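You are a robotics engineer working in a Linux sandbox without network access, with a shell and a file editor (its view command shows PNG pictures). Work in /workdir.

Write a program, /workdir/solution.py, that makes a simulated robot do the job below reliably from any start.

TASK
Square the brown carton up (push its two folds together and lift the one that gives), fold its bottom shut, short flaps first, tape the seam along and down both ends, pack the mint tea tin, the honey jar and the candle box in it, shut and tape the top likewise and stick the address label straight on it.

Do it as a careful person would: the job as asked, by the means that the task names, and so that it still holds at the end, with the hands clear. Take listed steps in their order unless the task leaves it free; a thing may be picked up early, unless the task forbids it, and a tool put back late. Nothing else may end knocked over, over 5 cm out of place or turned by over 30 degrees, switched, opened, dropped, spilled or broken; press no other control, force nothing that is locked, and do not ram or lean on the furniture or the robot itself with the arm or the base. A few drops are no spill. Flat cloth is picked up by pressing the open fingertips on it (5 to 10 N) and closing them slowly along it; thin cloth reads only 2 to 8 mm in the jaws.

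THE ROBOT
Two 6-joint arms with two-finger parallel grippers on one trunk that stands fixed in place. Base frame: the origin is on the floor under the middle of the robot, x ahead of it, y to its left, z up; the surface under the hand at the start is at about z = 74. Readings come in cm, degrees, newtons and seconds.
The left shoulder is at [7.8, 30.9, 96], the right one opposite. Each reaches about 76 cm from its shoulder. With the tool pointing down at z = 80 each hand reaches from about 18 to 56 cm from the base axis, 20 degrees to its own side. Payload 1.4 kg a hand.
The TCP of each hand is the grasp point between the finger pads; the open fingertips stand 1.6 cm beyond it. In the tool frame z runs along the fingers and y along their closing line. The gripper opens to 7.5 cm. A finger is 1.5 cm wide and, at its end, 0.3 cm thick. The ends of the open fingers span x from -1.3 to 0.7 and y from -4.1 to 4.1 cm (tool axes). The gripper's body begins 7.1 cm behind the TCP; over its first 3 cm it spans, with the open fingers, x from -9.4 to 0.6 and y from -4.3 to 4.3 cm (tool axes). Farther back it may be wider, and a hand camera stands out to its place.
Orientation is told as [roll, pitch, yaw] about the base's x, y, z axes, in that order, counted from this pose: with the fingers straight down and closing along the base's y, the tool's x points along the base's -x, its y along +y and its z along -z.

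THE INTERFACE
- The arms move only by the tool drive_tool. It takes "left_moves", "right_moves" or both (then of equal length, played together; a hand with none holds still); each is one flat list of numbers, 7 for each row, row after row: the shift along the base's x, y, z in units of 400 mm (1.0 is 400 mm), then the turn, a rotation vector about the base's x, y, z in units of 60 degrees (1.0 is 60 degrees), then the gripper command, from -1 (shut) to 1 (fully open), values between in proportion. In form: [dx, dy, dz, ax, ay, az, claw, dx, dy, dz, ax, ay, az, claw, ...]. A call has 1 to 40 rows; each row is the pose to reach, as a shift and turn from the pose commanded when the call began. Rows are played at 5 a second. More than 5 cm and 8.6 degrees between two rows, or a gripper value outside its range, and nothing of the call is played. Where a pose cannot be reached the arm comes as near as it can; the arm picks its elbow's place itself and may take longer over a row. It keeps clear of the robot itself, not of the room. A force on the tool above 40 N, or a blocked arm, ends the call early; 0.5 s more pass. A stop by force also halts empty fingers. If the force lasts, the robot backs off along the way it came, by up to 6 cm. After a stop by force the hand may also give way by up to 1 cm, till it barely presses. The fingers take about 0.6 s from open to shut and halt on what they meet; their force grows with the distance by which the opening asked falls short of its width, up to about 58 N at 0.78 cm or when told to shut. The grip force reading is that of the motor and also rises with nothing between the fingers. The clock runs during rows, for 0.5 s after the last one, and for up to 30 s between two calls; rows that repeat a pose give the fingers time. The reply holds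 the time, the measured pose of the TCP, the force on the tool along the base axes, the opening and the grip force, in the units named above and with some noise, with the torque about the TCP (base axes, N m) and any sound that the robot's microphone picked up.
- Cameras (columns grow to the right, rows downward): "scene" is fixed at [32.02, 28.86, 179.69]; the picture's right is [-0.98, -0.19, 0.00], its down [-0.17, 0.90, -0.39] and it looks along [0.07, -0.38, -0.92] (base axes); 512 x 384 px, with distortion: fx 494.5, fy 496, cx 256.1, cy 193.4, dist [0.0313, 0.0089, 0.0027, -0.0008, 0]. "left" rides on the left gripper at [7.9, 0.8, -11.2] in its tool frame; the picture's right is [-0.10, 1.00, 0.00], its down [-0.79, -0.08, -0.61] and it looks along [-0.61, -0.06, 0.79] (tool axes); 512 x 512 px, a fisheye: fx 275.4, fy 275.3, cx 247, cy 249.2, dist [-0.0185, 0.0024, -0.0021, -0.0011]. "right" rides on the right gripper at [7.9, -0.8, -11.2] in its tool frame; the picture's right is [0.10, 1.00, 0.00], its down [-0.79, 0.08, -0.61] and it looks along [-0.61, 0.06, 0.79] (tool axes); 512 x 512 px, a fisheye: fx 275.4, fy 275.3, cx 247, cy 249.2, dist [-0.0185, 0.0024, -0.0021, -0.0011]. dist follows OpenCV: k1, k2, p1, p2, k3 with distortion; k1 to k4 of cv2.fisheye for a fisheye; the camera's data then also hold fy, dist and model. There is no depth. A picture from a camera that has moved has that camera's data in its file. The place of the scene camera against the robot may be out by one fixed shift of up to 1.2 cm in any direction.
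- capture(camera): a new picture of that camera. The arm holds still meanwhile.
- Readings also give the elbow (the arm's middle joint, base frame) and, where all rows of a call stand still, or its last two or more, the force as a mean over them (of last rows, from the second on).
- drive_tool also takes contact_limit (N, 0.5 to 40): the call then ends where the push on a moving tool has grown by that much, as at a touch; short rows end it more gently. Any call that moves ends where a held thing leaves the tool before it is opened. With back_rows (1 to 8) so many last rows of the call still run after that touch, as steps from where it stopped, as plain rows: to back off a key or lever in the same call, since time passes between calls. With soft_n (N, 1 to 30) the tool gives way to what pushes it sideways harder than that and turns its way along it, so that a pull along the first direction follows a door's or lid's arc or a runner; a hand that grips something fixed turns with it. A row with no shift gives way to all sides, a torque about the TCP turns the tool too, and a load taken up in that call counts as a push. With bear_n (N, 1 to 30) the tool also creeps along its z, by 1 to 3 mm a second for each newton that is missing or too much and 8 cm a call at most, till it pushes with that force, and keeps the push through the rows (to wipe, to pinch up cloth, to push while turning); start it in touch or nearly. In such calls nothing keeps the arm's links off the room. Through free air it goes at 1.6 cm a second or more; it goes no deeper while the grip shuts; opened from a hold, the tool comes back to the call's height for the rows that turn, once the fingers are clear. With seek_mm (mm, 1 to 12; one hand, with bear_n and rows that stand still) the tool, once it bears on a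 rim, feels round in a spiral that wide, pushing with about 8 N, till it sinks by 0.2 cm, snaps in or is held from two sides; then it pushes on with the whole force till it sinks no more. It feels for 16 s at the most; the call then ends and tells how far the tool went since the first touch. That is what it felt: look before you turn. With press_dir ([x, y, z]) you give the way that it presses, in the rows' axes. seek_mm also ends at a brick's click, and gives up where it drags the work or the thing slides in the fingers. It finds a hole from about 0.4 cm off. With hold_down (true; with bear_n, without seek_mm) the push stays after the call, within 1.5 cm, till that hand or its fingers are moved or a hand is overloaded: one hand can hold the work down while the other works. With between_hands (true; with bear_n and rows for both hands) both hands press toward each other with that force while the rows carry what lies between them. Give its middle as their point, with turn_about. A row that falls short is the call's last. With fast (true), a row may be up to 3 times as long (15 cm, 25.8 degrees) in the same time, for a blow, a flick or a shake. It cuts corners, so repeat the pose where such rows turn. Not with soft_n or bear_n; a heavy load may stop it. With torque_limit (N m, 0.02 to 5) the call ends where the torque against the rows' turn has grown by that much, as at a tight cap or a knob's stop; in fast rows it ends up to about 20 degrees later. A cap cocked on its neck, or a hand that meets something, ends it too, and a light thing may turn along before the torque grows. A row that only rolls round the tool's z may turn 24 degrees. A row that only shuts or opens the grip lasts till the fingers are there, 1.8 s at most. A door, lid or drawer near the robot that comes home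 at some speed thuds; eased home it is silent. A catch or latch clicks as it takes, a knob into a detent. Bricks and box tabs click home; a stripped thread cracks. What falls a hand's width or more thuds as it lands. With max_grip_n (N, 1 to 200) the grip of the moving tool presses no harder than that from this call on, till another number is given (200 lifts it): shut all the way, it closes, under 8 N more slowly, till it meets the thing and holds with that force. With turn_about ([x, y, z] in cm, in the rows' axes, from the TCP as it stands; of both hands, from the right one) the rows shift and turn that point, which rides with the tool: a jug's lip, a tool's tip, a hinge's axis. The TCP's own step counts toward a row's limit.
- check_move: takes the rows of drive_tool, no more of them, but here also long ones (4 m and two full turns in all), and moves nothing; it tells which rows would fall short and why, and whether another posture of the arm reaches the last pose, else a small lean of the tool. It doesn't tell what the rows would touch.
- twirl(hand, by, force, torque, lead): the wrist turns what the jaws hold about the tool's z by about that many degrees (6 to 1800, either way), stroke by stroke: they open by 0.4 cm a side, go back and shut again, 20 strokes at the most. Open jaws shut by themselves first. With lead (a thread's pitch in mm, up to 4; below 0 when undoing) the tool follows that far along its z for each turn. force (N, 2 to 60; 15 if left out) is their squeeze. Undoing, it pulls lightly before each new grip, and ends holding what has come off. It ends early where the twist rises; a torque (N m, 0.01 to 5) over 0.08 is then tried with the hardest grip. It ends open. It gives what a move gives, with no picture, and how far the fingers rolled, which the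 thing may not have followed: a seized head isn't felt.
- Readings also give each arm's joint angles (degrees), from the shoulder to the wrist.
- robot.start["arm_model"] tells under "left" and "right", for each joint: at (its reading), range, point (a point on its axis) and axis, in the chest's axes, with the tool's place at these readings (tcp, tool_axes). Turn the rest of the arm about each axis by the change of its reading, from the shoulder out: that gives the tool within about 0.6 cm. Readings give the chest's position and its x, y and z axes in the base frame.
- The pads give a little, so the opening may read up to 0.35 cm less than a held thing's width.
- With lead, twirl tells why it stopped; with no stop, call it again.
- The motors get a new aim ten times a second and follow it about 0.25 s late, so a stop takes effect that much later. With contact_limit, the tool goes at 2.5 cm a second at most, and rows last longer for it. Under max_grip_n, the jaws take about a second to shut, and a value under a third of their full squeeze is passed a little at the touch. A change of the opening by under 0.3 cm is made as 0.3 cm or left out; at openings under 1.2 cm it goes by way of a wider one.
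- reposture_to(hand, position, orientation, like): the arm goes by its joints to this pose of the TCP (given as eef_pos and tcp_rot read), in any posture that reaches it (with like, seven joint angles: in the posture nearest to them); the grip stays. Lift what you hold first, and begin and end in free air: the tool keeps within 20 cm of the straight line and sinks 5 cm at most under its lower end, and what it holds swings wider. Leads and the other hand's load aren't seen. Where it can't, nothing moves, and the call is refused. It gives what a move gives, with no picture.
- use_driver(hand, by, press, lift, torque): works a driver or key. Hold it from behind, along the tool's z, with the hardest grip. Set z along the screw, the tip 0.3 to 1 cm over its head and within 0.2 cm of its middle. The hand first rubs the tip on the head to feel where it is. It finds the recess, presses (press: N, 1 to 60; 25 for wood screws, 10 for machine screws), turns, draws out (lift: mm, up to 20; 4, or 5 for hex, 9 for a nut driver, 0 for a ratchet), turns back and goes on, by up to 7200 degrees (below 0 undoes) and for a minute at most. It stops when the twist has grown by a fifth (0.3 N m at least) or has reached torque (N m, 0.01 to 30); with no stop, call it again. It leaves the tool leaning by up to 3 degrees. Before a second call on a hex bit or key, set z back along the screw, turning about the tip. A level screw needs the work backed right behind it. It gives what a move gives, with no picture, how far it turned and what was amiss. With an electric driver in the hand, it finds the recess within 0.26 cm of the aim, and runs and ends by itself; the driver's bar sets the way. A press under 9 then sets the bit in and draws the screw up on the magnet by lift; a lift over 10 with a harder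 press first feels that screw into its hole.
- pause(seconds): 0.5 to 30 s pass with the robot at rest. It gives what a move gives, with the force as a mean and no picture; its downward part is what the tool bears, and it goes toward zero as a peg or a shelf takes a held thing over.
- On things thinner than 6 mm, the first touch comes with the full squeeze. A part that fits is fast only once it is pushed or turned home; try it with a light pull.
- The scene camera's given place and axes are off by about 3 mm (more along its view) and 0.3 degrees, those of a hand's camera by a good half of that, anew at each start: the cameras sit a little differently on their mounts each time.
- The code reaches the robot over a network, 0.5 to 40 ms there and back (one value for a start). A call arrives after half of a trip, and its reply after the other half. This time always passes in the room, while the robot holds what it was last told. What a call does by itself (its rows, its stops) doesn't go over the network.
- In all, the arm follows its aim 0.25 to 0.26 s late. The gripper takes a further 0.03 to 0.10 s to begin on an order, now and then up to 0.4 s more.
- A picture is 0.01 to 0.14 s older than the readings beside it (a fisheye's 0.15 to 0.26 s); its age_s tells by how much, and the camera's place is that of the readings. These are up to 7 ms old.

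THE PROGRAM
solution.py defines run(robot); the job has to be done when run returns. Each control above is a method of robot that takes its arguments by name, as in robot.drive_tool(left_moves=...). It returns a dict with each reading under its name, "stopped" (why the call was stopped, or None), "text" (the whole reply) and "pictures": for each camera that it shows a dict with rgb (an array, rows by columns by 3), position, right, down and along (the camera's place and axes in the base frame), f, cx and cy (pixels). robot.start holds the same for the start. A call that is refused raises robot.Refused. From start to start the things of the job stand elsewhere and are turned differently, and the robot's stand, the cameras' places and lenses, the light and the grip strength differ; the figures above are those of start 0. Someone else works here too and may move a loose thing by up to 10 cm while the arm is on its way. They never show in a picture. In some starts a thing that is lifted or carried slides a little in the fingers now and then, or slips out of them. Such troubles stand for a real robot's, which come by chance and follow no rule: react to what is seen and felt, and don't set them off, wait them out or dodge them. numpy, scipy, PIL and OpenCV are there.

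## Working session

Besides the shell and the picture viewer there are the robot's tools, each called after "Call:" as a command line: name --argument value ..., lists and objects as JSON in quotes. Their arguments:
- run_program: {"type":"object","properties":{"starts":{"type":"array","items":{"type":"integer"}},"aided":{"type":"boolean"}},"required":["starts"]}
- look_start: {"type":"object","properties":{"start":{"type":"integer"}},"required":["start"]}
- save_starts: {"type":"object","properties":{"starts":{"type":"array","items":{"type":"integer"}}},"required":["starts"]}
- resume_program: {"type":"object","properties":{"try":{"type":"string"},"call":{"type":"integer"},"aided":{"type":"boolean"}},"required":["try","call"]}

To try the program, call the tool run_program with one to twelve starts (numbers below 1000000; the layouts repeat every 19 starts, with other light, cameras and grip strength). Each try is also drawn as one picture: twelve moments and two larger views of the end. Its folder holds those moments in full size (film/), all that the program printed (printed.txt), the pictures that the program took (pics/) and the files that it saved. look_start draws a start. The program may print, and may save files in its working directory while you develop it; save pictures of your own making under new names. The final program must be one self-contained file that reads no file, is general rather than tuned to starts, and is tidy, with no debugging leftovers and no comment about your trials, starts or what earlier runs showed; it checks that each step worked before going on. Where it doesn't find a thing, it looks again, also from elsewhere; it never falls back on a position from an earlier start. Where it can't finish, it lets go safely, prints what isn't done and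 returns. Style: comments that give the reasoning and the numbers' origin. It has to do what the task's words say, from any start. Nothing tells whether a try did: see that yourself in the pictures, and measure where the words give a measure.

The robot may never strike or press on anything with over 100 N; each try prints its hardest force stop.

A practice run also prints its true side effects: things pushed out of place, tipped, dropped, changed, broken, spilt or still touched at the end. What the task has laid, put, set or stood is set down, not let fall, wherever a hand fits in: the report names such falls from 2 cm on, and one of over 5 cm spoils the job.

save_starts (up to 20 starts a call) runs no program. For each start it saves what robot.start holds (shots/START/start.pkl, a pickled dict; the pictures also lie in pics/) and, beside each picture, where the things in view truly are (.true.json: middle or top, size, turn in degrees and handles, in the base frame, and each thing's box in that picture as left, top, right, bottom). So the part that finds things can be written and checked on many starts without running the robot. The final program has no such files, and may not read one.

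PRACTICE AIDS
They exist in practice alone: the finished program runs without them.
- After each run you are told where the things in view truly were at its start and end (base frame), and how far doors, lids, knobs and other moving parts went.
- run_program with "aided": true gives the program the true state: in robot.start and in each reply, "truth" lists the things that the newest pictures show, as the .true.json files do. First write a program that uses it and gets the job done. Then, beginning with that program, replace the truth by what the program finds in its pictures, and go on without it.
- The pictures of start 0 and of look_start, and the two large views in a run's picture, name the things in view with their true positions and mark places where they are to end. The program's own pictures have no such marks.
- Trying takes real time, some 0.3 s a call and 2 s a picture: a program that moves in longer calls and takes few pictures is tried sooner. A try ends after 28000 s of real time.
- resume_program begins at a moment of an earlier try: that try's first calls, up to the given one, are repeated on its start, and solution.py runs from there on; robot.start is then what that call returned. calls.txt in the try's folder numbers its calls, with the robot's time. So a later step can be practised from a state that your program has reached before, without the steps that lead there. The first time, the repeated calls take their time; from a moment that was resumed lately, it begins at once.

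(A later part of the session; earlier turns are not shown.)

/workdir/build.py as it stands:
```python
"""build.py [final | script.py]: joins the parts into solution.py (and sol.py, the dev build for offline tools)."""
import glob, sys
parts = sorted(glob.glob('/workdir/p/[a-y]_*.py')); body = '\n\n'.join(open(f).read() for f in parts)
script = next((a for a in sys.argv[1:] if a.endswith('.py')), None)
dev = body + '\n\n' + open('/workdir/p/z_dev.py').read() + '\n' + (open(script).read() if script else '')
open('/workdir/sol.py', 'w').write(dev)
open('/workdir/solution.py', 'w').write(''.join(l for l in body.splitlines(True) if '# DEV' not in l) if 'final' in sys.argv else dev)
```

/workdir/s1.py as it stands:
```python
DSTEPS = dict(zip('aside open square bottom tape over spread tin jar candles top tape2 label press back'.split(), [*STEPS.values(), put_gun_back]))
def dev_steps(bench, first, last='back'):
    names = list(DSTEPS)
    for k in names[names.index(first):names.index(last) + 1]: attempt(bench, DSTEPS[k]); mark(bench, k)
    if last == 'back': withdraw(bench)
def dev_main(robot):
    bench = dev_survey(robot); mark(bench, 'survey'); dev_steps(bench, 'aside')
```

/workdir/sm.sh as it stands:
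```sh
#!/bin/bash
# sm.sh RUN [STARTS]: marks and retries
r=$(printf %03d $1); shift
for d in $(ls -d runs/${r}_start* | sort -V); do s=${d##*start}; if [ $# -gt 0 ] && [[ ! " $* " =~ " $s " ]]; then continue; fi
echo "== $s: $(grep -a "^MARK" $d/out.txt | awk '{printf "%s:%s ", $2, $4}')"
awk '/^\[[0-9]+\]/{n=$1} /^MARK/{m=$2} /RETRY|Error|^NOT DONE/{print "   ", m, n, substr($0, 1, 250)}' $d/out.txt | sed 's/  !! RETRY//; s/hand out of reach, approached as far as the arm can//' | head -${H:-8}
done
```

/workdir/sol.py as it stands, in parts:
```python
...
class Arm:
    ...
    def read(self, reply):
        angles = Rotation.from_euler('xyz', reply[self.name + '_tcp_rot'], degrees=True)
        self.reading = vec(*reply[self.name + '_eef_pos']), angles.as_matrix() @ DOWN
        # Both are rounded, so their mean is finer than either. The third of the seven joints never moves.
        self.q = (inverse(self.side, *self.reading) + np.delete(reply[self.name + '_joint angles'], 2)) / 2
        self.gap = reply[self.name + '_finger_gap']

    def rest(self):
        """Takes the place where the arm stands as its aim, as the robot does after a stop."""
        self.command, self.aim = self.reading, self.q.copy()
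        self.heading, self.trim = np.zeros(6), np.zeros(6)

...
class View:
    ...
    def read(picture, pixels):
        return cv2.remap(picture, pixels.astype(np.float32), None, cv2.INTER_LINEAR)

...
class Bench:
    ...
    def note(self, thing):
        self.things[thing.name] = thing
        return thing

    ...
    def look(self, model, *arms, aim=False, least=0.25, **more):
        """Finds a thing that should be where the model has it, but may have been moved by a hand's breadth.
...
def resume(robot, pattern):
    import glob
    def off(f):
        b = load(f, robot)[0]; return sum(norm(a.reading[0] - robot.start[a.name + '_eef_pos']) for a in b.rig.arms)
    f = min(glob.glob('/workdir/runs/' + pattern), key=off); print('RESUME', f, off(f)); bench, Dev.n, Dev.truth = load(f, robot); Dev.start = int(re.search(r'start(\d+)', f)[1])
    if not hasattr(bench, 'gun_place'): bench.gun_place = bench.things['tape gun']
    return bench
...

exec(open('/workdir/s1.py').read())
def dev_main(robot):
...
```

```bash
cd /workdir && for r in 111 112 113 114 115 116; do echo RUN $r; H=6 ./sm.sh $r | cut -c1-210; done; grep -n "^BODY" -A8 p/c_plan.py; grep -a "^\[21[0-9]\]" runs/123_start52/out.txt | cut -c1-220
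```

```text
RUN 111
== 24: survey:121 aside:153 open:200 square:278 bottom:492 tape:697 over:773 spread:915 tin:998 jar:1044 candles:1090 top:1299 
    over [809]  the right hand is held up ['open_top', 'spread_flaps', 'bend_until', 'push_flaps', 'follow']
    spread [935]  stopped in row 4 (left hand): the held thing left the tool; the commanded pose is now the measured one ['<lambda>', 'pack', 'put_in', 'pick_up', 'shift', 'move', 'follow', 'play', 'drive', 'dr
    top [1480]  right hand would fall short: row 6, 7, 8, 9, 10, 11, 12 (row 6: the arm would meet the other arm; short by 1.1 cm and 1.0 degrees; another posture of the arm reaches the last pose) ['tape_top', 
    top [1529]  the carton is not to be seen ['inspect', 'look']
    top [1554]  the carton is not to be seen ['inspect', 'look']
    top [1579]  the carton is not to be seen ['inspect', 'look']
== 27: survey:121 aside:151 open:200 square:280 bottom:500 tape:677 over:795 spread:895 tin:941 jar:985 candles:1213 top:1416 tape2:1627 label:1672 press:1696 back:1726 
    jar [1011]  the carton has been moved ['<lambda>', 'pack', 'put_in']
    jar [1103]  the carton has been moved ['<lambda>', 'pack', 'put_in']
== 29: survey:121 aside:155 open:202 square:280 bottom:557 tape:764 over:834 spread:936 tin:1035 jar:1073 candles:1138 top:1345 tape2:1552 label:1601 press:1625 back:1655 
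    square [468]  the left hand is held up ['fold_bottom', 'fold_shut', 'push_flaps', 'follow']
    spread [964]  the carton has been moved ['<lambda>', 'pack', 'put_in']
    jar [1075]  the left hand cannot set the candle box into the carton ['<lambda>', 'pack', 'put_in', 'pick_up', 'approach', 'hover', 'grip', 'plan_packing']
== 30: survey:121 aside:153 open:200 square:282 bottom:492 tape:665 over:737 spread:839 tin:885 jar:927 candles:969 top:1239 tape2:1462 label:1505 press:1529 back:1559 
    candles [1047]  the right hand is held up ['fold_top', 'fold_shut', 'fold_short_top_flaps', 'push_flaps', 'follow']
== 31: survey:121 aside:151 open:198 square:315 bottom:531 tape:698 over:816 spread:918 tin:964 jar:1006 candles:1050 top:1257 tape2:1480 label:1523 press:1547 back:1581 
== 37: survey:121 aside:151 open:198 square:291 bottom:505 
    open [231]  the left arm cannot reach [ 45. -22. 102.] ['square_up', 'set_square', 'shear', '__init__', 'approach', 'bring', 'travel']
    bottom [672]  the carton's left end is not taped ['tape_bottom', 'tape_seam', 'check_tape']
    bottom [825]  the tape gun does not roll along the carton ['tape_bottom', 'tape_seam', 'roll']
    bottom [980]  the tape gun does not roll along the carton ['tape_bottom', 'tape_seam', 'roll']
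    bottom [1221]  the tape gun does not roll along the carton ['tape_bottom', 'tape_seam', 'roll']
    bottom [1304]  the carton has not come to its place ['tape_bottom', 'slide']
RUN 112
== 37: tape:684 
RUN 113
== 38: survey:121 aside:155 open:202 square:282 bottom:499 tape:668 over:734 spread:840 tin:884 jar:926 candles:1030 top:1241 tape2:1464 label:1513 press:1537 back:1571 
    square [482]  the left hand is held up ['fold_bottom', 'fold_shut', 'push_flaps', 'follow']
    jar [979]  stopped in row 4 (right hand): the held thing left the tool; the commanded pose is now the measured one ['<lambda>', 'pack', 'put_in', 'pick_up', 'shift', 'move', 'follow', 'play', 'drive', 'driv
== 39: survey:121 aside:179 open:228 
    survey [139]  stopped in row 5 (right hand): the held thing left the tool; the commanded pose is now the measured one ['<lambda>', 'lay_gun_aside', 'move_gun', 'take_gun', 'pick_up', 'shift', 'move', 'follo
    open [265]  the left arm cannot reach [ 44. -21. 102.] ['square_up', 'set_square', 'shear', '__init__', 'take_flaps', 'follow']
    open [351]  stopped in row 7 (left hand): the held thing left the tool; the commanded pose is now the measured one ['square_up', 'set_square', 'shear', 'go', 'follow', 'play', 'drive', 'drive']
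    open [386]  the carton is not to be seen ['inspect', 'look']
    open [443]  the fingers missed the carton's flap ['square_up', 'set_square', 'shear', '__init__', 'take_flaps']
    open [476]  the carton is not to be seen ['inspect', 'look']
== 45: survey:121 aside:153 open:200 square:282 bottom:496 tape:667 over:741 spread:845 tin:891 jar:933 candles:985 top:1180 
    top [1187]  left hand would fall short: row 11, 12, 13, 14 (row 11: the arm would meet the robot's body; short by 0.8 cm and 2.0 degrees; no clear posture reaches the last pose from here; it does with the t
    top [1216]  left hand would fall short: row 27, 28, 29, 30 (row 27: the arm would meet the robot's body; short by 0.5 cm and 1.0 degrees; no clear posture reaches the last pose from here; it does with the t
    top [1245]  left hand would fall short: row 3, 4, 5, 6 (row 3: the arm would meet the robot's body; short by 0.8 cm and 5.0 degrees; no clear posture reaches the last pose from here; it does with the tool t
    top [1278]  left hand would fall short: row 20, 21, 22, 23, 24, 25, 26, 27 (row 20: the arm would meet the robot's body; short by 0.3 cm and 4.0 degrees; no clear posture reaches the last pose from here; it
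    top [1305]  left hand would fall short: row 23, 24, 25, 26, 27, 28, 29, 30 (row 23: the arm would meet the robot's body; short by 0.6 cm and 7.0 degrees; no clear posture reaches the last pose from here; it
== 47: survey:121 aside:151 open:198 square:276 bottom:488 tape:657 over:733 spread:835 tin:873 jar:915 candles:961 top:1251 tape2:1480 label:1523 press:1549 back:1581 
    candles [1073]  left hand would fall short: row 3 (row 3: the arm would meet the robot's body; short by 0.4 cm and 1.0 degrees; no clear posture reaches the last pose from here; it does with the tool turned
RUN 114
== 45: 
RUN 115
== 45: 
RUN 116
== 39: 
     [242]  stopped in row 4 (right hand): the held thing left the tool; the commanded pose is now the measured one ['square_up', 'stand_up', 'carry', 'take_flaps', 'follow', 'play', 'drive', 'drive']
     [262]  the carton is not to be seen ['square_up', 'stand_up', 'carry', 'approach', 'look']
     [276]  no hand can take the carton by its flap ['square_up', 'stand_up', 'carry', 'approach', 'hover', 'best_hand']
     [288]  no hand can take the carton by its flap ['square_up', 'stand_up', 'carry', 'approach', 'hover', 'best_hand']
     [296]  no hand can take the carton by its flap ['square_up', 'stand_up', 'carry', 'approach', 'hover', 'best_hand']
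5:BODY = [PLATFORM, box((-4.6, 0, 115), (7, 7, 60)), box((-3, 0, 146), (20, 26, 16))]
6-# The robot's guard goes by the commanded posture, which lies some centimetres beyond that of a hand that presses.
7-PLATFORM_BERTH = (PLATFORM[0] + 3 * X, *PLATFORM[1:])
8-ARM_BASES = [box((6, y, 93.5), (10, 10, 11)) for y in (-30, 30)]
9-TABLE_TOP = box((60, 0, TABLE - 5), (90, 200, 10))
10-EYE = vec(7.9, 0.8, -11.2)             # the left hand's camera in its tool frame; the right one's is mirrored
11-
12-# Tool rotations to choose from: every 10 degrees of lean, and every 15 degrees about the fingers.
13-ROTATIONS = np.array([rz(way) @ ry(-lean) @ rz(roll - way) @ DOWN for lean in range(0, 100, 10)
[213] r 39.6 -38.5 85.0 e -0.0 -0.0 -0.1 F 0 2 2 | l 34.2 -5.6 74.1 e -0.2 0.0 0.2 F -2 3 6 | th=54 36.6 -17.4 74.2 y-81 t0
[215] r 39.4 -37.5 85.0 e -0.2 0.6 -0.0 F 4 -2 0 | l 34.3 -6.6 74.1 e -0.2 0.6 0.3 F -4 10 7 | th=55 36.5 -16.8 74.2 y-81 t0
[216] r 39.4 -37.5 85.0 e -0.2 0.6 -0.0 F 4 -2 0 | l 34.3 -6.6 74.1 e -0.2 0.6 0.3 F -4 10 7 | th=55 36.5 -16.8 74.2 y-81 t0 !! UNREACHABLE left hand would fall short: row 16 (row 16: the arm would meet the robot's body;
[218] l 32.9 -6.0 78.2 e 0.2 0.0 -0.1 F 3 -4 -2 | th=55 36.5 -16.8 74.2 y-81 t0
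```

```bash
cd /workdir && grep -a "RESUME\|LOOK\|RETRY" runs/116_start39/out.txt | cut -c1-200 | head -30; tail -3 runs/116_start39/calls.txt; head -3 runs/116_start39/calls.txt; sed -n 1,60p p/c_plan.py; grep -n "class Carton" -A75 p/e_things.py
```

```text
RESUME /workdir/runs/113_start39/state_open.pkl 0.06741657386774332
  LOOK carton 37.6 -22.4 -88.8 skew 55 moved 0.1 0.1 -0.1 score 0.62 err -0.2 0.4 0.1 -0.8
  !! RETRY stopped in row 4 (right hand): the held thing left the tool; the commanded pose is now the measured one ['square_up', 'stand_up', 'carry', 'take_flaps', 'follow', 'play', 'drive', 'drive']
  LOOK carton 24.9 -16.5 -65.7 skew 55 moved -12.7 5.9 23.1 score 0.11 err -7.9 9.7 -8.4 -71.7
  LOOK carton 38.9 -20.4 -83.8 skew 55 moved 1.3 2.1 5.0 score 0.09 err 5.6 1.9 -6.0 5.2
  LOOK carton 45.0 -12.3 -180.1 skew 55 moved 7.4 10.2 -91.3 score 0.21 err 7.0 10.0 -7.4 88.9
  !! RETRY the carton is not to be seen ['square_up', 'stand_up', 'carry', 'approach', 'look']
  LOOK carton 28.0 -28.2 -92.3 skew 55 moved -9.6 -5.8 -3.5 score 0.34 err -0.6 0.8 1.3 -3.3
  !! RETRY no hand can take the carton by its flap ['square_up', 'stand_up', 'carry', 'approach', 'hover', 'best_hand']
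  !! RETRY no hand can take the carton by its flap ['square_up', 'stand_up', 'carry', 'approach', 'hover', 'best_hand']
  !! RETRY no hand can take the carton by its flap ['square_up', 'stand_up', 'carry', 'approach', 'hover', 'best_hand']
298 334.2 s drive_tool
299 334.2 s check_move
300 335.1 s drive_tool
1 0.1 s check_move
2 1.9 s drive_tool
3 2.0 s check_move
# ---------------------------------------------------------------- clearance and paths

# The robot's own platform, mast and head, measured in its pictures, and the table.
PLATFORM = box((0, 0, 84), (31.6, 90, 8.4))
BODY = [PLATFORM, box((-4.6, 0, 115), (7, 7, 60)), box((-3, 0, 146), (20, 26, 16))]
# The robot's guard goes by the commanded posture, which lies some centimetres beyond that of a hand that presses.
PLATFORM_BERTH = (PLATFORM[0] + 3 * X, *PLATFORM[1:])
ARM_BASES = [box((6, y, 93.5), (10, 10, 11)) for y in (-30, 30)]
TABLE_TOP = box((60, 0, TABLE - 5), (90, 200, 10))
EYE = vec(7.9, 0.8, -11.2)             # the left hand's camera in its tool frame; the right one's is mirrored

# Tool rotations to choose from: every 10 degrees of lean, and every 15 degrees about the fingers.
ROTATIONS = np.array([rz(way) @ ry(-lean) @ rz(roll - way) @ DOWN for lean in range(0, 100, 10)
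                      for way in np.arange(0, 360, 360 / max(1, round(30 * sin(lean)))) for roll in range(0, 360, 15)])


def hand_balls(side, gap):
    """Balls (x, y, z, radius) that outline the hand in the tool frame.

    A finger is a wedge: from its end it thickens by 21 degrees on the outside and widens by 55 degrees toward -x.
    """
    rows, half = [], gap / 2
    for back in (0, 1, 2, 3.2, 4.5, 5.9):
        thick, wide = 0.3 + 0.39 * back, 1.1 + 1.45 * back
        rows += [(x, y, 1.6 - back, 0) for x in np.linspace(0.3, 0.3 - wide, 2 + int(back / 2)) for y in (-half - thick, half + thick)]
        r, cores = (0.9 * thick, [0]) if gap < 1 else (thick / 2, [-half - thick / 2, half + thick / 2])
        rows += [(x, y, 1.6 - back, r) for x in np.linspace(0.3 - r, 0.3 - wide + 1.8 * r, 3) for y in cores if back]
    rails = ((-5.3, max(3.6, half + 1.9)), (-7.5, 3.5))
    rows += [(x, y, z, 0.8) for x in np.linspace(-8.7, -0.3, 5) for z, wide in rails for y in np.linspace(-wide, wide, 5)]
    rows += [(-4.4, 0, z, 3.0) for z in (-10, -12.5, -15, -17.5)]
    rows += [(8.6, 0.8 * side, -12.1, 1.9), (5.2, 0.5 * side, -12, 1.1), (2, 0.3 * side, -11.6, 1.1)]
    return np.array(rows)


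def forearm_start(joints, axes):
    """The forearm is cranked: it starts beside the elbow."""
    d = joints[3] - joints[2]
    return joints[3] - (d * cos(ELBOW_BEND) + np.cross(axes[1], d) * sin(ELBOW_BEND)) * cos(ELBOW_BEND)


def wrist_motor(joints, axes):
    """The fifth joint's motor stands out along its axis."""
    return joints[4] + 6.5 * unit(np.cross(joints[4] - joints[3], axes[1]))


def arm_balls(side, q, hand):
    """Centres, for each row of q, and radii of the hand's balls and of 13 more along the arm, the upper arm's last."""
    p, R, joints, axes = chain(side, q)
    crank = forearm_start(joints, axes)
    links = [wrist_motor(joints, axes), joints[4], joints[3]]
    links += [joints[3] + (crank - joints[3]) * t for t in (0.17, 0.34, 0.5, 0.67, 0.84)]
    links += [joints[2] + (joints[1] - joints[2]) * t for t in (0.2, 0.4, 0.6)] + [joints[2], crank]
    centres = np.concatenate([p[:, None] + hand[:, :3] @ R.transpose(0, 2, 1), np.stack(links, 1)], 1)
    return centres, np.r_[hand[:, 3], 3.6, 3.8, 4.6, 4.8, [4.2] * 7, 6, 6]


def link_boxes(side, q, gap, shift=0):
    p, R, joints, axes = chain(side, q)
    crank, motor = forearm_start(joints, axes), wrist_motor(joints, axes)
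    hand = (((-1.5, 0, 0.1), (4, gap + 2, 3)), ((-3.5, 0, -3), (8, gap + 5, 3)), ((-4.5, 0, -6.4), (10, max(9, gap + 5.7), 4)),
102:class Carton:
103-    """u runs to its right end, v to its far wall and w to the end that is up. Lying, that end faces the robot.
104-
105-    Its place and angles may be given by arrays, for as many cartons at once.
106-    """
107-    x: float
108-    y: float
109-    yaw: float
110-    skew: float = 90       # the angle between its walls
111-    left: float = 0        # the flaps at the end that is up: 0 in line with their walls and 90 shut
112-    right: float = 0
113-    near: float = 0
114-    far: float = 0
115-    under: float = 0       # all flaps at the other end
116-    lying: float = 0       # 1 on its near wall, 0 on its end, and between these while it is turned
117-    taped: bool = False    # whether the end that is up is taped shut
118-    contents: tuple = ()   # boxes that fill what is packed, in its own frame
119-    name = 'carton'
120-    spots = {}
121-
122-    @property
123-    def R(self):
124-        return rz(self.yaw) @ rx(90 * self.lying)
125-
126-    def at(self, u=0.0, v=0.0, w=0.0):
127-        z = (0.2 + WIDTH / 2 * sin(self.skew)) * sin(90 * self.lying) + (HEIGHT / 2 + max(0.2, FLAP * cos(self.under))) * cos(90 * self.lying)
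128-        return point_of(self.x, self.y, TABLE + z) + self.R @ vec(u, v, w)
129-
130-    def slid(self, u):
131-        return replace(self, x=self.x + u * cos(self.yaw), y=self.y + u * sin(self.yaw))
132-
133-    def wall(self, name):
134-        """The middle of a wall, half its length as a vector, and its inward normal."""
135-        R = self.R
136-        along, across = R[..., 0] * LENGTH / 2, apply(R, rz(self.skew)[..., 0]) * WIDTH / 2
137-        side = -1 if name in ('left', 'near') else 1
138-        if name in SHORT:
139-            return self.at() + side * along, across, side * unit(np.cross(R[..., 2], across))
140-        return self.at() + side * across, along, -side * R[..., 1]
141-
142-    def flap(self, name, angle, end=1):
143-        """The middle of a flap's hinge, the flap's direction from there, and the direction in which it folds."""
144-        middle, _, inward = self.wall(name)
145-        up, angle = end * self.R[..., 2], np.asarray(angle)[..., None]
146-        # The short flaps fold in under the long ones, so their hinges lie a board's thickness lower.
147-        return middle + up * (HEIGHT / 2 - 0.4 * (name in SHORT)), up * cos(angle) + inward * sin(angle), inward * cos(angle) - up * sin(angle)
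148-
149-    def panels(self):
150-        """The walls, the upper flaps and the other flaps, each as its middle and half of each of its sides."""
151-        walls, flaps = [], {1: [], -1: []}
152-        for name in SHORT + LONG:
153-            middle, along, _ = self.wall(name)
154-            walls += [middle, along, self.R[..., 2] * (HEIGHT / 2 - 0.4 * (name in SHORT))]
155-            for end, angle in ((1, getattr(self, name)), (-1, self.under)):
156-                hinge, out, _ = self.flap(name, angle, end)
157-                flaps[end] += [hinge + out * FLAP / 2, along - unit(along) * 0.2, out * FLAP / 2]
158-        vectors = np.stack(np.broadcast_arrays(*walls, *flaps[1], *flaps[-1]), -2)
159-        return vectors.reshape(*vectors.shape[:-2], 12, 3, 3)
160-
161-    def boxes(self):
162-        board = [(middle, np.column_stack([unit(a), unit(b), unit(np.cross(a, b))]), vec(norm(a), norm(b), BOARD / 2))
163-                 for middle, a, b in self.panels()]
164-        return board + [(self.at(*centre), self.R @ R, half) for centre, R, half in self.contents]
165-
166-    def edges(self, pick=slice(None)):
167-        panel, s, t, way = CARTON_MARKS[pick].T
168-        panels, panel = self.panels(), panel.astype(int)
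169-        points = panels[..., panel, 0, :] + s[:, None] * panels[..., panel, 1, :] + t[:, None] * panels[..., panel, 2, :]
170-        return points, unit(panels)[..., panel, way.astype(int), :]
171-
172-
173-def boxes_of(things):
174-    return [solid for thing in things for solid in thing.boxes()]
```

```bash
cd /workdir && cat > x1.py <<'EOF'
exec(open('/workdir/s1.py').read())
def dev_main(robot):
    bench = resume(robot, '113_start39/state_open.pkl')
    for arm in bench.rig.arms: arm.read(robot.start); arm.rest(); arm.grip = arm.gap
    # find the commanded pose: a still row, then the reading tells nothing new, so take it as it is
    bench.note(replace(bench.carton, x=28, y=-28.2, yaw=-92.3))
    bench.look(bench.carton, *bench.rig.arms, aim=True, skew=8)
    dev_steps(bench, 'square', 'square')
EOF
python3 build.py x1.py
```

```text
(no output)
```

Call:
resume_program --try "116_start39" --call 300 --aided true

```text
start 39: the program ran to its end; ended at 506 s after 122 calls; force stops 0; side effects: none; picture: runs/125_start39/film.png
truly, at the start (base frame, cm): brown carton middle [33.0, -18.2, 74.2], turned -116.0 degrees; mint tea tin middle [26.2, 20.3, 78.0], turned -75.0 degrees; brown carton inside top [29.2, -16.3, 81.8], turned -116.0 degrees; honey jar middle [28.1, 13.2, 77.8], turned -75.0 degrees; candle box middle [30.0, 6.0, 77.1], turned 15.0 degrees; address label middle [45.9, 7.9, 81.5], turned -99.0 degrees; brown carton left wall middle [34.6, -15.0, 74.8], turned to 2.0 degrees (shut 90.0, open 0.0); brown carton left top flap middle [42.0, -18.7, 74.8], turned to 0.0 degrees (shut 90.0, open 0.0); brown carton front top flap middle [40.7, -22.0, 74.2], turned to 0.0 degrees (shut 90.0, open 0.0); brown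 carton left bottom flap middle [27.2, -11.3, 74.8], turned to 0.0 degrees (shut 90.0, open 0.0); brown carton front bottom flap middle [25.3, -14.3, 74.2], turned to 0.0 degrees (shut 90.0, open 0.0); brown carton back wall middle [26.3, -31.6, 75.1], turned to 178.0 degrees (shut 90.0, open 0.0); brown carton back top flap middle [34.1, -35.4, 75.1], turned to 0.0 degrees (shut 90.0, open 0.0); brown carton back bottom flap middle [18.6, -27.7, 75.1], turned to 0.0 degrees (shut 90.0, open 0.0); brown carton right bottom flap middle [17.4, -31.0, 74.4], turned to -0.0 degrees (shut 90.0, open 0.0); leaflet middle [67.0, -26.2, 87.3], turned -100.0 degrees
truly, at the end (base frame, cm): brown carton middle [30.9, -25.8, 86.4], turned -59.0 degrees; mint tea tin middle [26.2, 20.3, 78.0], turned -75.0 degrees; brown carton inside top [37.5, -21.8, 90.6], turned -59.0 degrees; honey jar middle [28.1, 13.2, 77.8], turned -75.0 degrees; candle box middle [30.0, 6.0, 77.1], turned 15.0 degrees; address label middle [45.9, 7.9, 81.5], turned -99.0 degrees; brown carton front bottom flap middle [29.8, -26.5, 94.8], turned to -20.7 degrees (shut 90.0, open 0.0); brown carton left bottom flap middle [31.7, -12.2, 94.6], turned to -1.4 degrees (shut 90.0, open 0.0); brown carton right bottom flap middle [43.4, -31.5, 94.6], turned to -1.3 degrees (shut 90.0, open 0.0); brown carton back bottom flap middle [45.2, -17.2, 94.8], turned to -20.1 degrees (shut 90.0, open 0.0); brown carton left wall middle [31.7, -12.3, 86.4], turned to 89.8 degrees (shut 90.0, open 0.0); brown carton right wall middle [43.3, -31.4, 86.4], turned to 89.8 degrees (shut 90.0, open 0.0); brown carton back wall middle [44.1, -17.9, 86.4], turned to 90.2 degrees (shut 90.0, open 0.0); brown carton front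 top flap middle [31.0, -25.8, 77.8], turned to 1.0 degrees (shut 90.0, open 0.0); brown carton left top flap middle [31.7, -12.2, 78.2], turned to -1.3 degrees (shut 90.0, open 0.0); brown carton right top flap middle [43.3, -31.3, 78.2], turned to 0.9 degrees (shut 90.0, open 0.0)
truly, parts that move: brown carton left wall turns from 90 (shut) to 0 (open) degrees: 2 at the start, 2 to 135 on the way, 89.8 at the end; brown carton left top flap turns from 90 (shut) to 0 (open) degrees: 0 at the start, -2.3 to 4.1 on the way, -1.3 at the end; brown carton front top flap turns from 90 (shut) to 0 (open) degrees: 0 at the start, 0 to 3.1 on the way, 1 at the end; brown carton left bottom flap turns from 90 (shut) to 0 (open) degrees: 0 at the start, -1.4 to 0.1 on the way, -1.4 at the end; brown carton front bottom flap turns from 90 (shut) to 0 (open) degrees: 0 at the start, -52.5 to 0.8 on the way, -20.7 at the end; brown carton back wall turns from 90 (shut) to 0 (open) degrees: 178 at the start, 45 to 178 on the way, 90.2 at the end; brown carton back top flap turns from 90 (shut) to 0 (open) degrees: 0 at the start, -0.6 to 1 on the way, -0.6 at the end; brown carton back bottom flap turns from 90 (shut) to 0 (open) degrees: 0 at the start, -53 to 6.3 on the way, -20.1 at the end
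wall 212 cpu 15
```

```bash
cd /workdir && ./sm.sh 125; grep -a "LOOK\|slack\|!! first\|MARK\|place" runs/125_start39/out.txt | cut -c1-160; python3 build.py s1.py; (timeout 280 python3 t2.py 15 16 > /tmp/a.txt 2>&1 &) ; timeout 280 python3 t2.py 17 9 ; sleep 20; cat /tmp/a.txt
```

```text
== 39: square:350 
  LOOK carton 28.5 -28.7 -89.2 skew 44 moved 0.5 -0.5 3.1 score 0.56 err -4.8 -2.7 -0.3 -0.2
  place carton 38.8 -27.6 -89.2 cost 0.2
  LOOK carton 28.3 -28.9 -89.9 skew 44 moved -0.3 -0.2 -0.7 score 0.55 err -0.4 0.2 0.3 -0.9
  slack -0.3
  slack 0.3
  slack 0.3
  slack 0.8
  LOOK carton 36.5 -22.8 -85.4 skew 57 moved -2.2 -1.8 3.7 score 0.58 (0.57) err -0.2 0.3 0.1 -0.4
  place carton 37.0 -22.6 -59.1 cost 4.8
  LOOK carton 36.5 -22.7 -85.5 skew 57 moved 0.0 0.1 -0.1 score 0.54 err -0.2 0.3 0.1 -0.5
  LOOK carton 37.7 -21.2 -60.0 skew 46 moved 0.7 1.4 -0.9 score 0.41 (0.14) err 0.0 0.2 0.0 -2.0
  LOOK carton 37.6 -21.1 -58.3 skew 44 moved -0.1 0.1 1.7 score 0.48 err -0.1 0.3 0.0 -0.3
  LOOK carton 37.5 -21.2 -59.5 skew 90 moved -0.1 -0.2 -1.2 score 0.47 (0.40) (0.27) (0.47) err 0.0 0.2 0.0 -0.5
MARK square call 350 cpu 15 clock None
17 54s  @44,-24,-80(1) @48,-58,24(0) asid| @44,-24,-80(1) 12/8 open| @40,-21,-55(4) 12 12 2 14 1 squa| @40,-21,-55(4) @40,-21,-56(4) 6 3/2 bott| @40,-21,-55(4) 0 0 tape| @40,-21,-56(4) 0 @38,-13,-56(6) 1 over| @37,-13,-56(6) 1/3 spre| @37,-13,-56(6) @37,-21,-56(6) 2 1 3 7 1 tin| @37,-13,-56(6) @37,-22,-56(6) 9 8 16 7 9 jar| @37,-13,-56(6) @38,-21,-56(6) 12 19 14 7 14 cand| @38,-12,-55(6) @37,-22,-56(6) 3/8 top| @39,-17,-55(23) 0 0 0 2 tape| 0 1014 labe| 0 pres| back|
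9 53s  @37,-26,-91(0) @34,-62,12(0) asid| @37,-26,-91(0) 18/12 open| @36,-24,-59(14) 17 12 4 13 4 squa| @36,-24,-59(14) @36,-24,-59(14) 5 2/2 bott| @36,-24,-59(14) 0 0 tape| @36,-25,-59(14) 0 @36,-13,-55(0) 3 over| @36,-13,-56(0) 0/4 spre| @36,-13,-55(0) @36,-22,-56(0) 24 24 1 1 2 tin| @36,-13,-55(0) @37,-22,-56(0) 5 6 4 3 2 jar| @36,-13,-55(0) @36,-21,-56(0) 13 12 166 174 14 cand| @36,-13,-55(0) @36,-22,-56(0) 3/12 top| @37,-23,-61(7) 2 0 0 3 tape| 9 2048 labe| 0 pres| back|
15 55s  @40,-32,-89(2) @40,-68,10(5) asid| @41,-32,-87(2) 12/6 open| @38,-22,-56(0) 13 11 7 13 5 squa| @38,-22,-56(0) @38,-22,-56(0) 4 3/2 bott| @38,-22,-56(0) 0 0 tape| @38,-22,-56(0) 0 @33,-17,-43(34) 2 over| @34,-17,-42(33) 1/1 spre| @33,-17,-43(33) @36,-22,-56(0) 41 41 2 1 2 tin| @34,-17,-55(17) @36,-22,-56(0) 9 12 3 4 5 jar| @34,-17,-55(17) @37,-22,-55(0) 8 12 17 13 8 cand| @34,-17,-53(17) @37,-22,-56(0) 3/4 top| @38,-20,-56(5) 0 0 0 2 tape| 2 2163 labe| 0 pres| back|
16 53s  @39,-21,-91(0) @31,-62,16(2) asid| @39,-21,-91(0) 12/3 open| @37,-21,-54(9) 11 10 8 11 5 squa| @37,-21,-53(9) @37,-21,-54(9) 4 2/2 bott| @37,-21,-54(9) 0 0 tape| @37,-21,-54(9) 0 @37,-12,-55(0) 2 over| @37,-13,-55(0) 1/5 spre| @37,-13,-56(0) @37,-22,-56(0) 1 1 2 5 1 tin| @36,-13,-56(0) @37,-21,-55(0) 4 4 4 3 3 jar| @37,-13,-56(0) @36,-22,-56(0) 15 14 11 9 11 cand| @37,-13,-55(0) @36,-21,-56(0) 3/9 top| @38,-19,-57(7) 1 0 0 2 tape| 20 2239 labe| 0 pres| back|
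```

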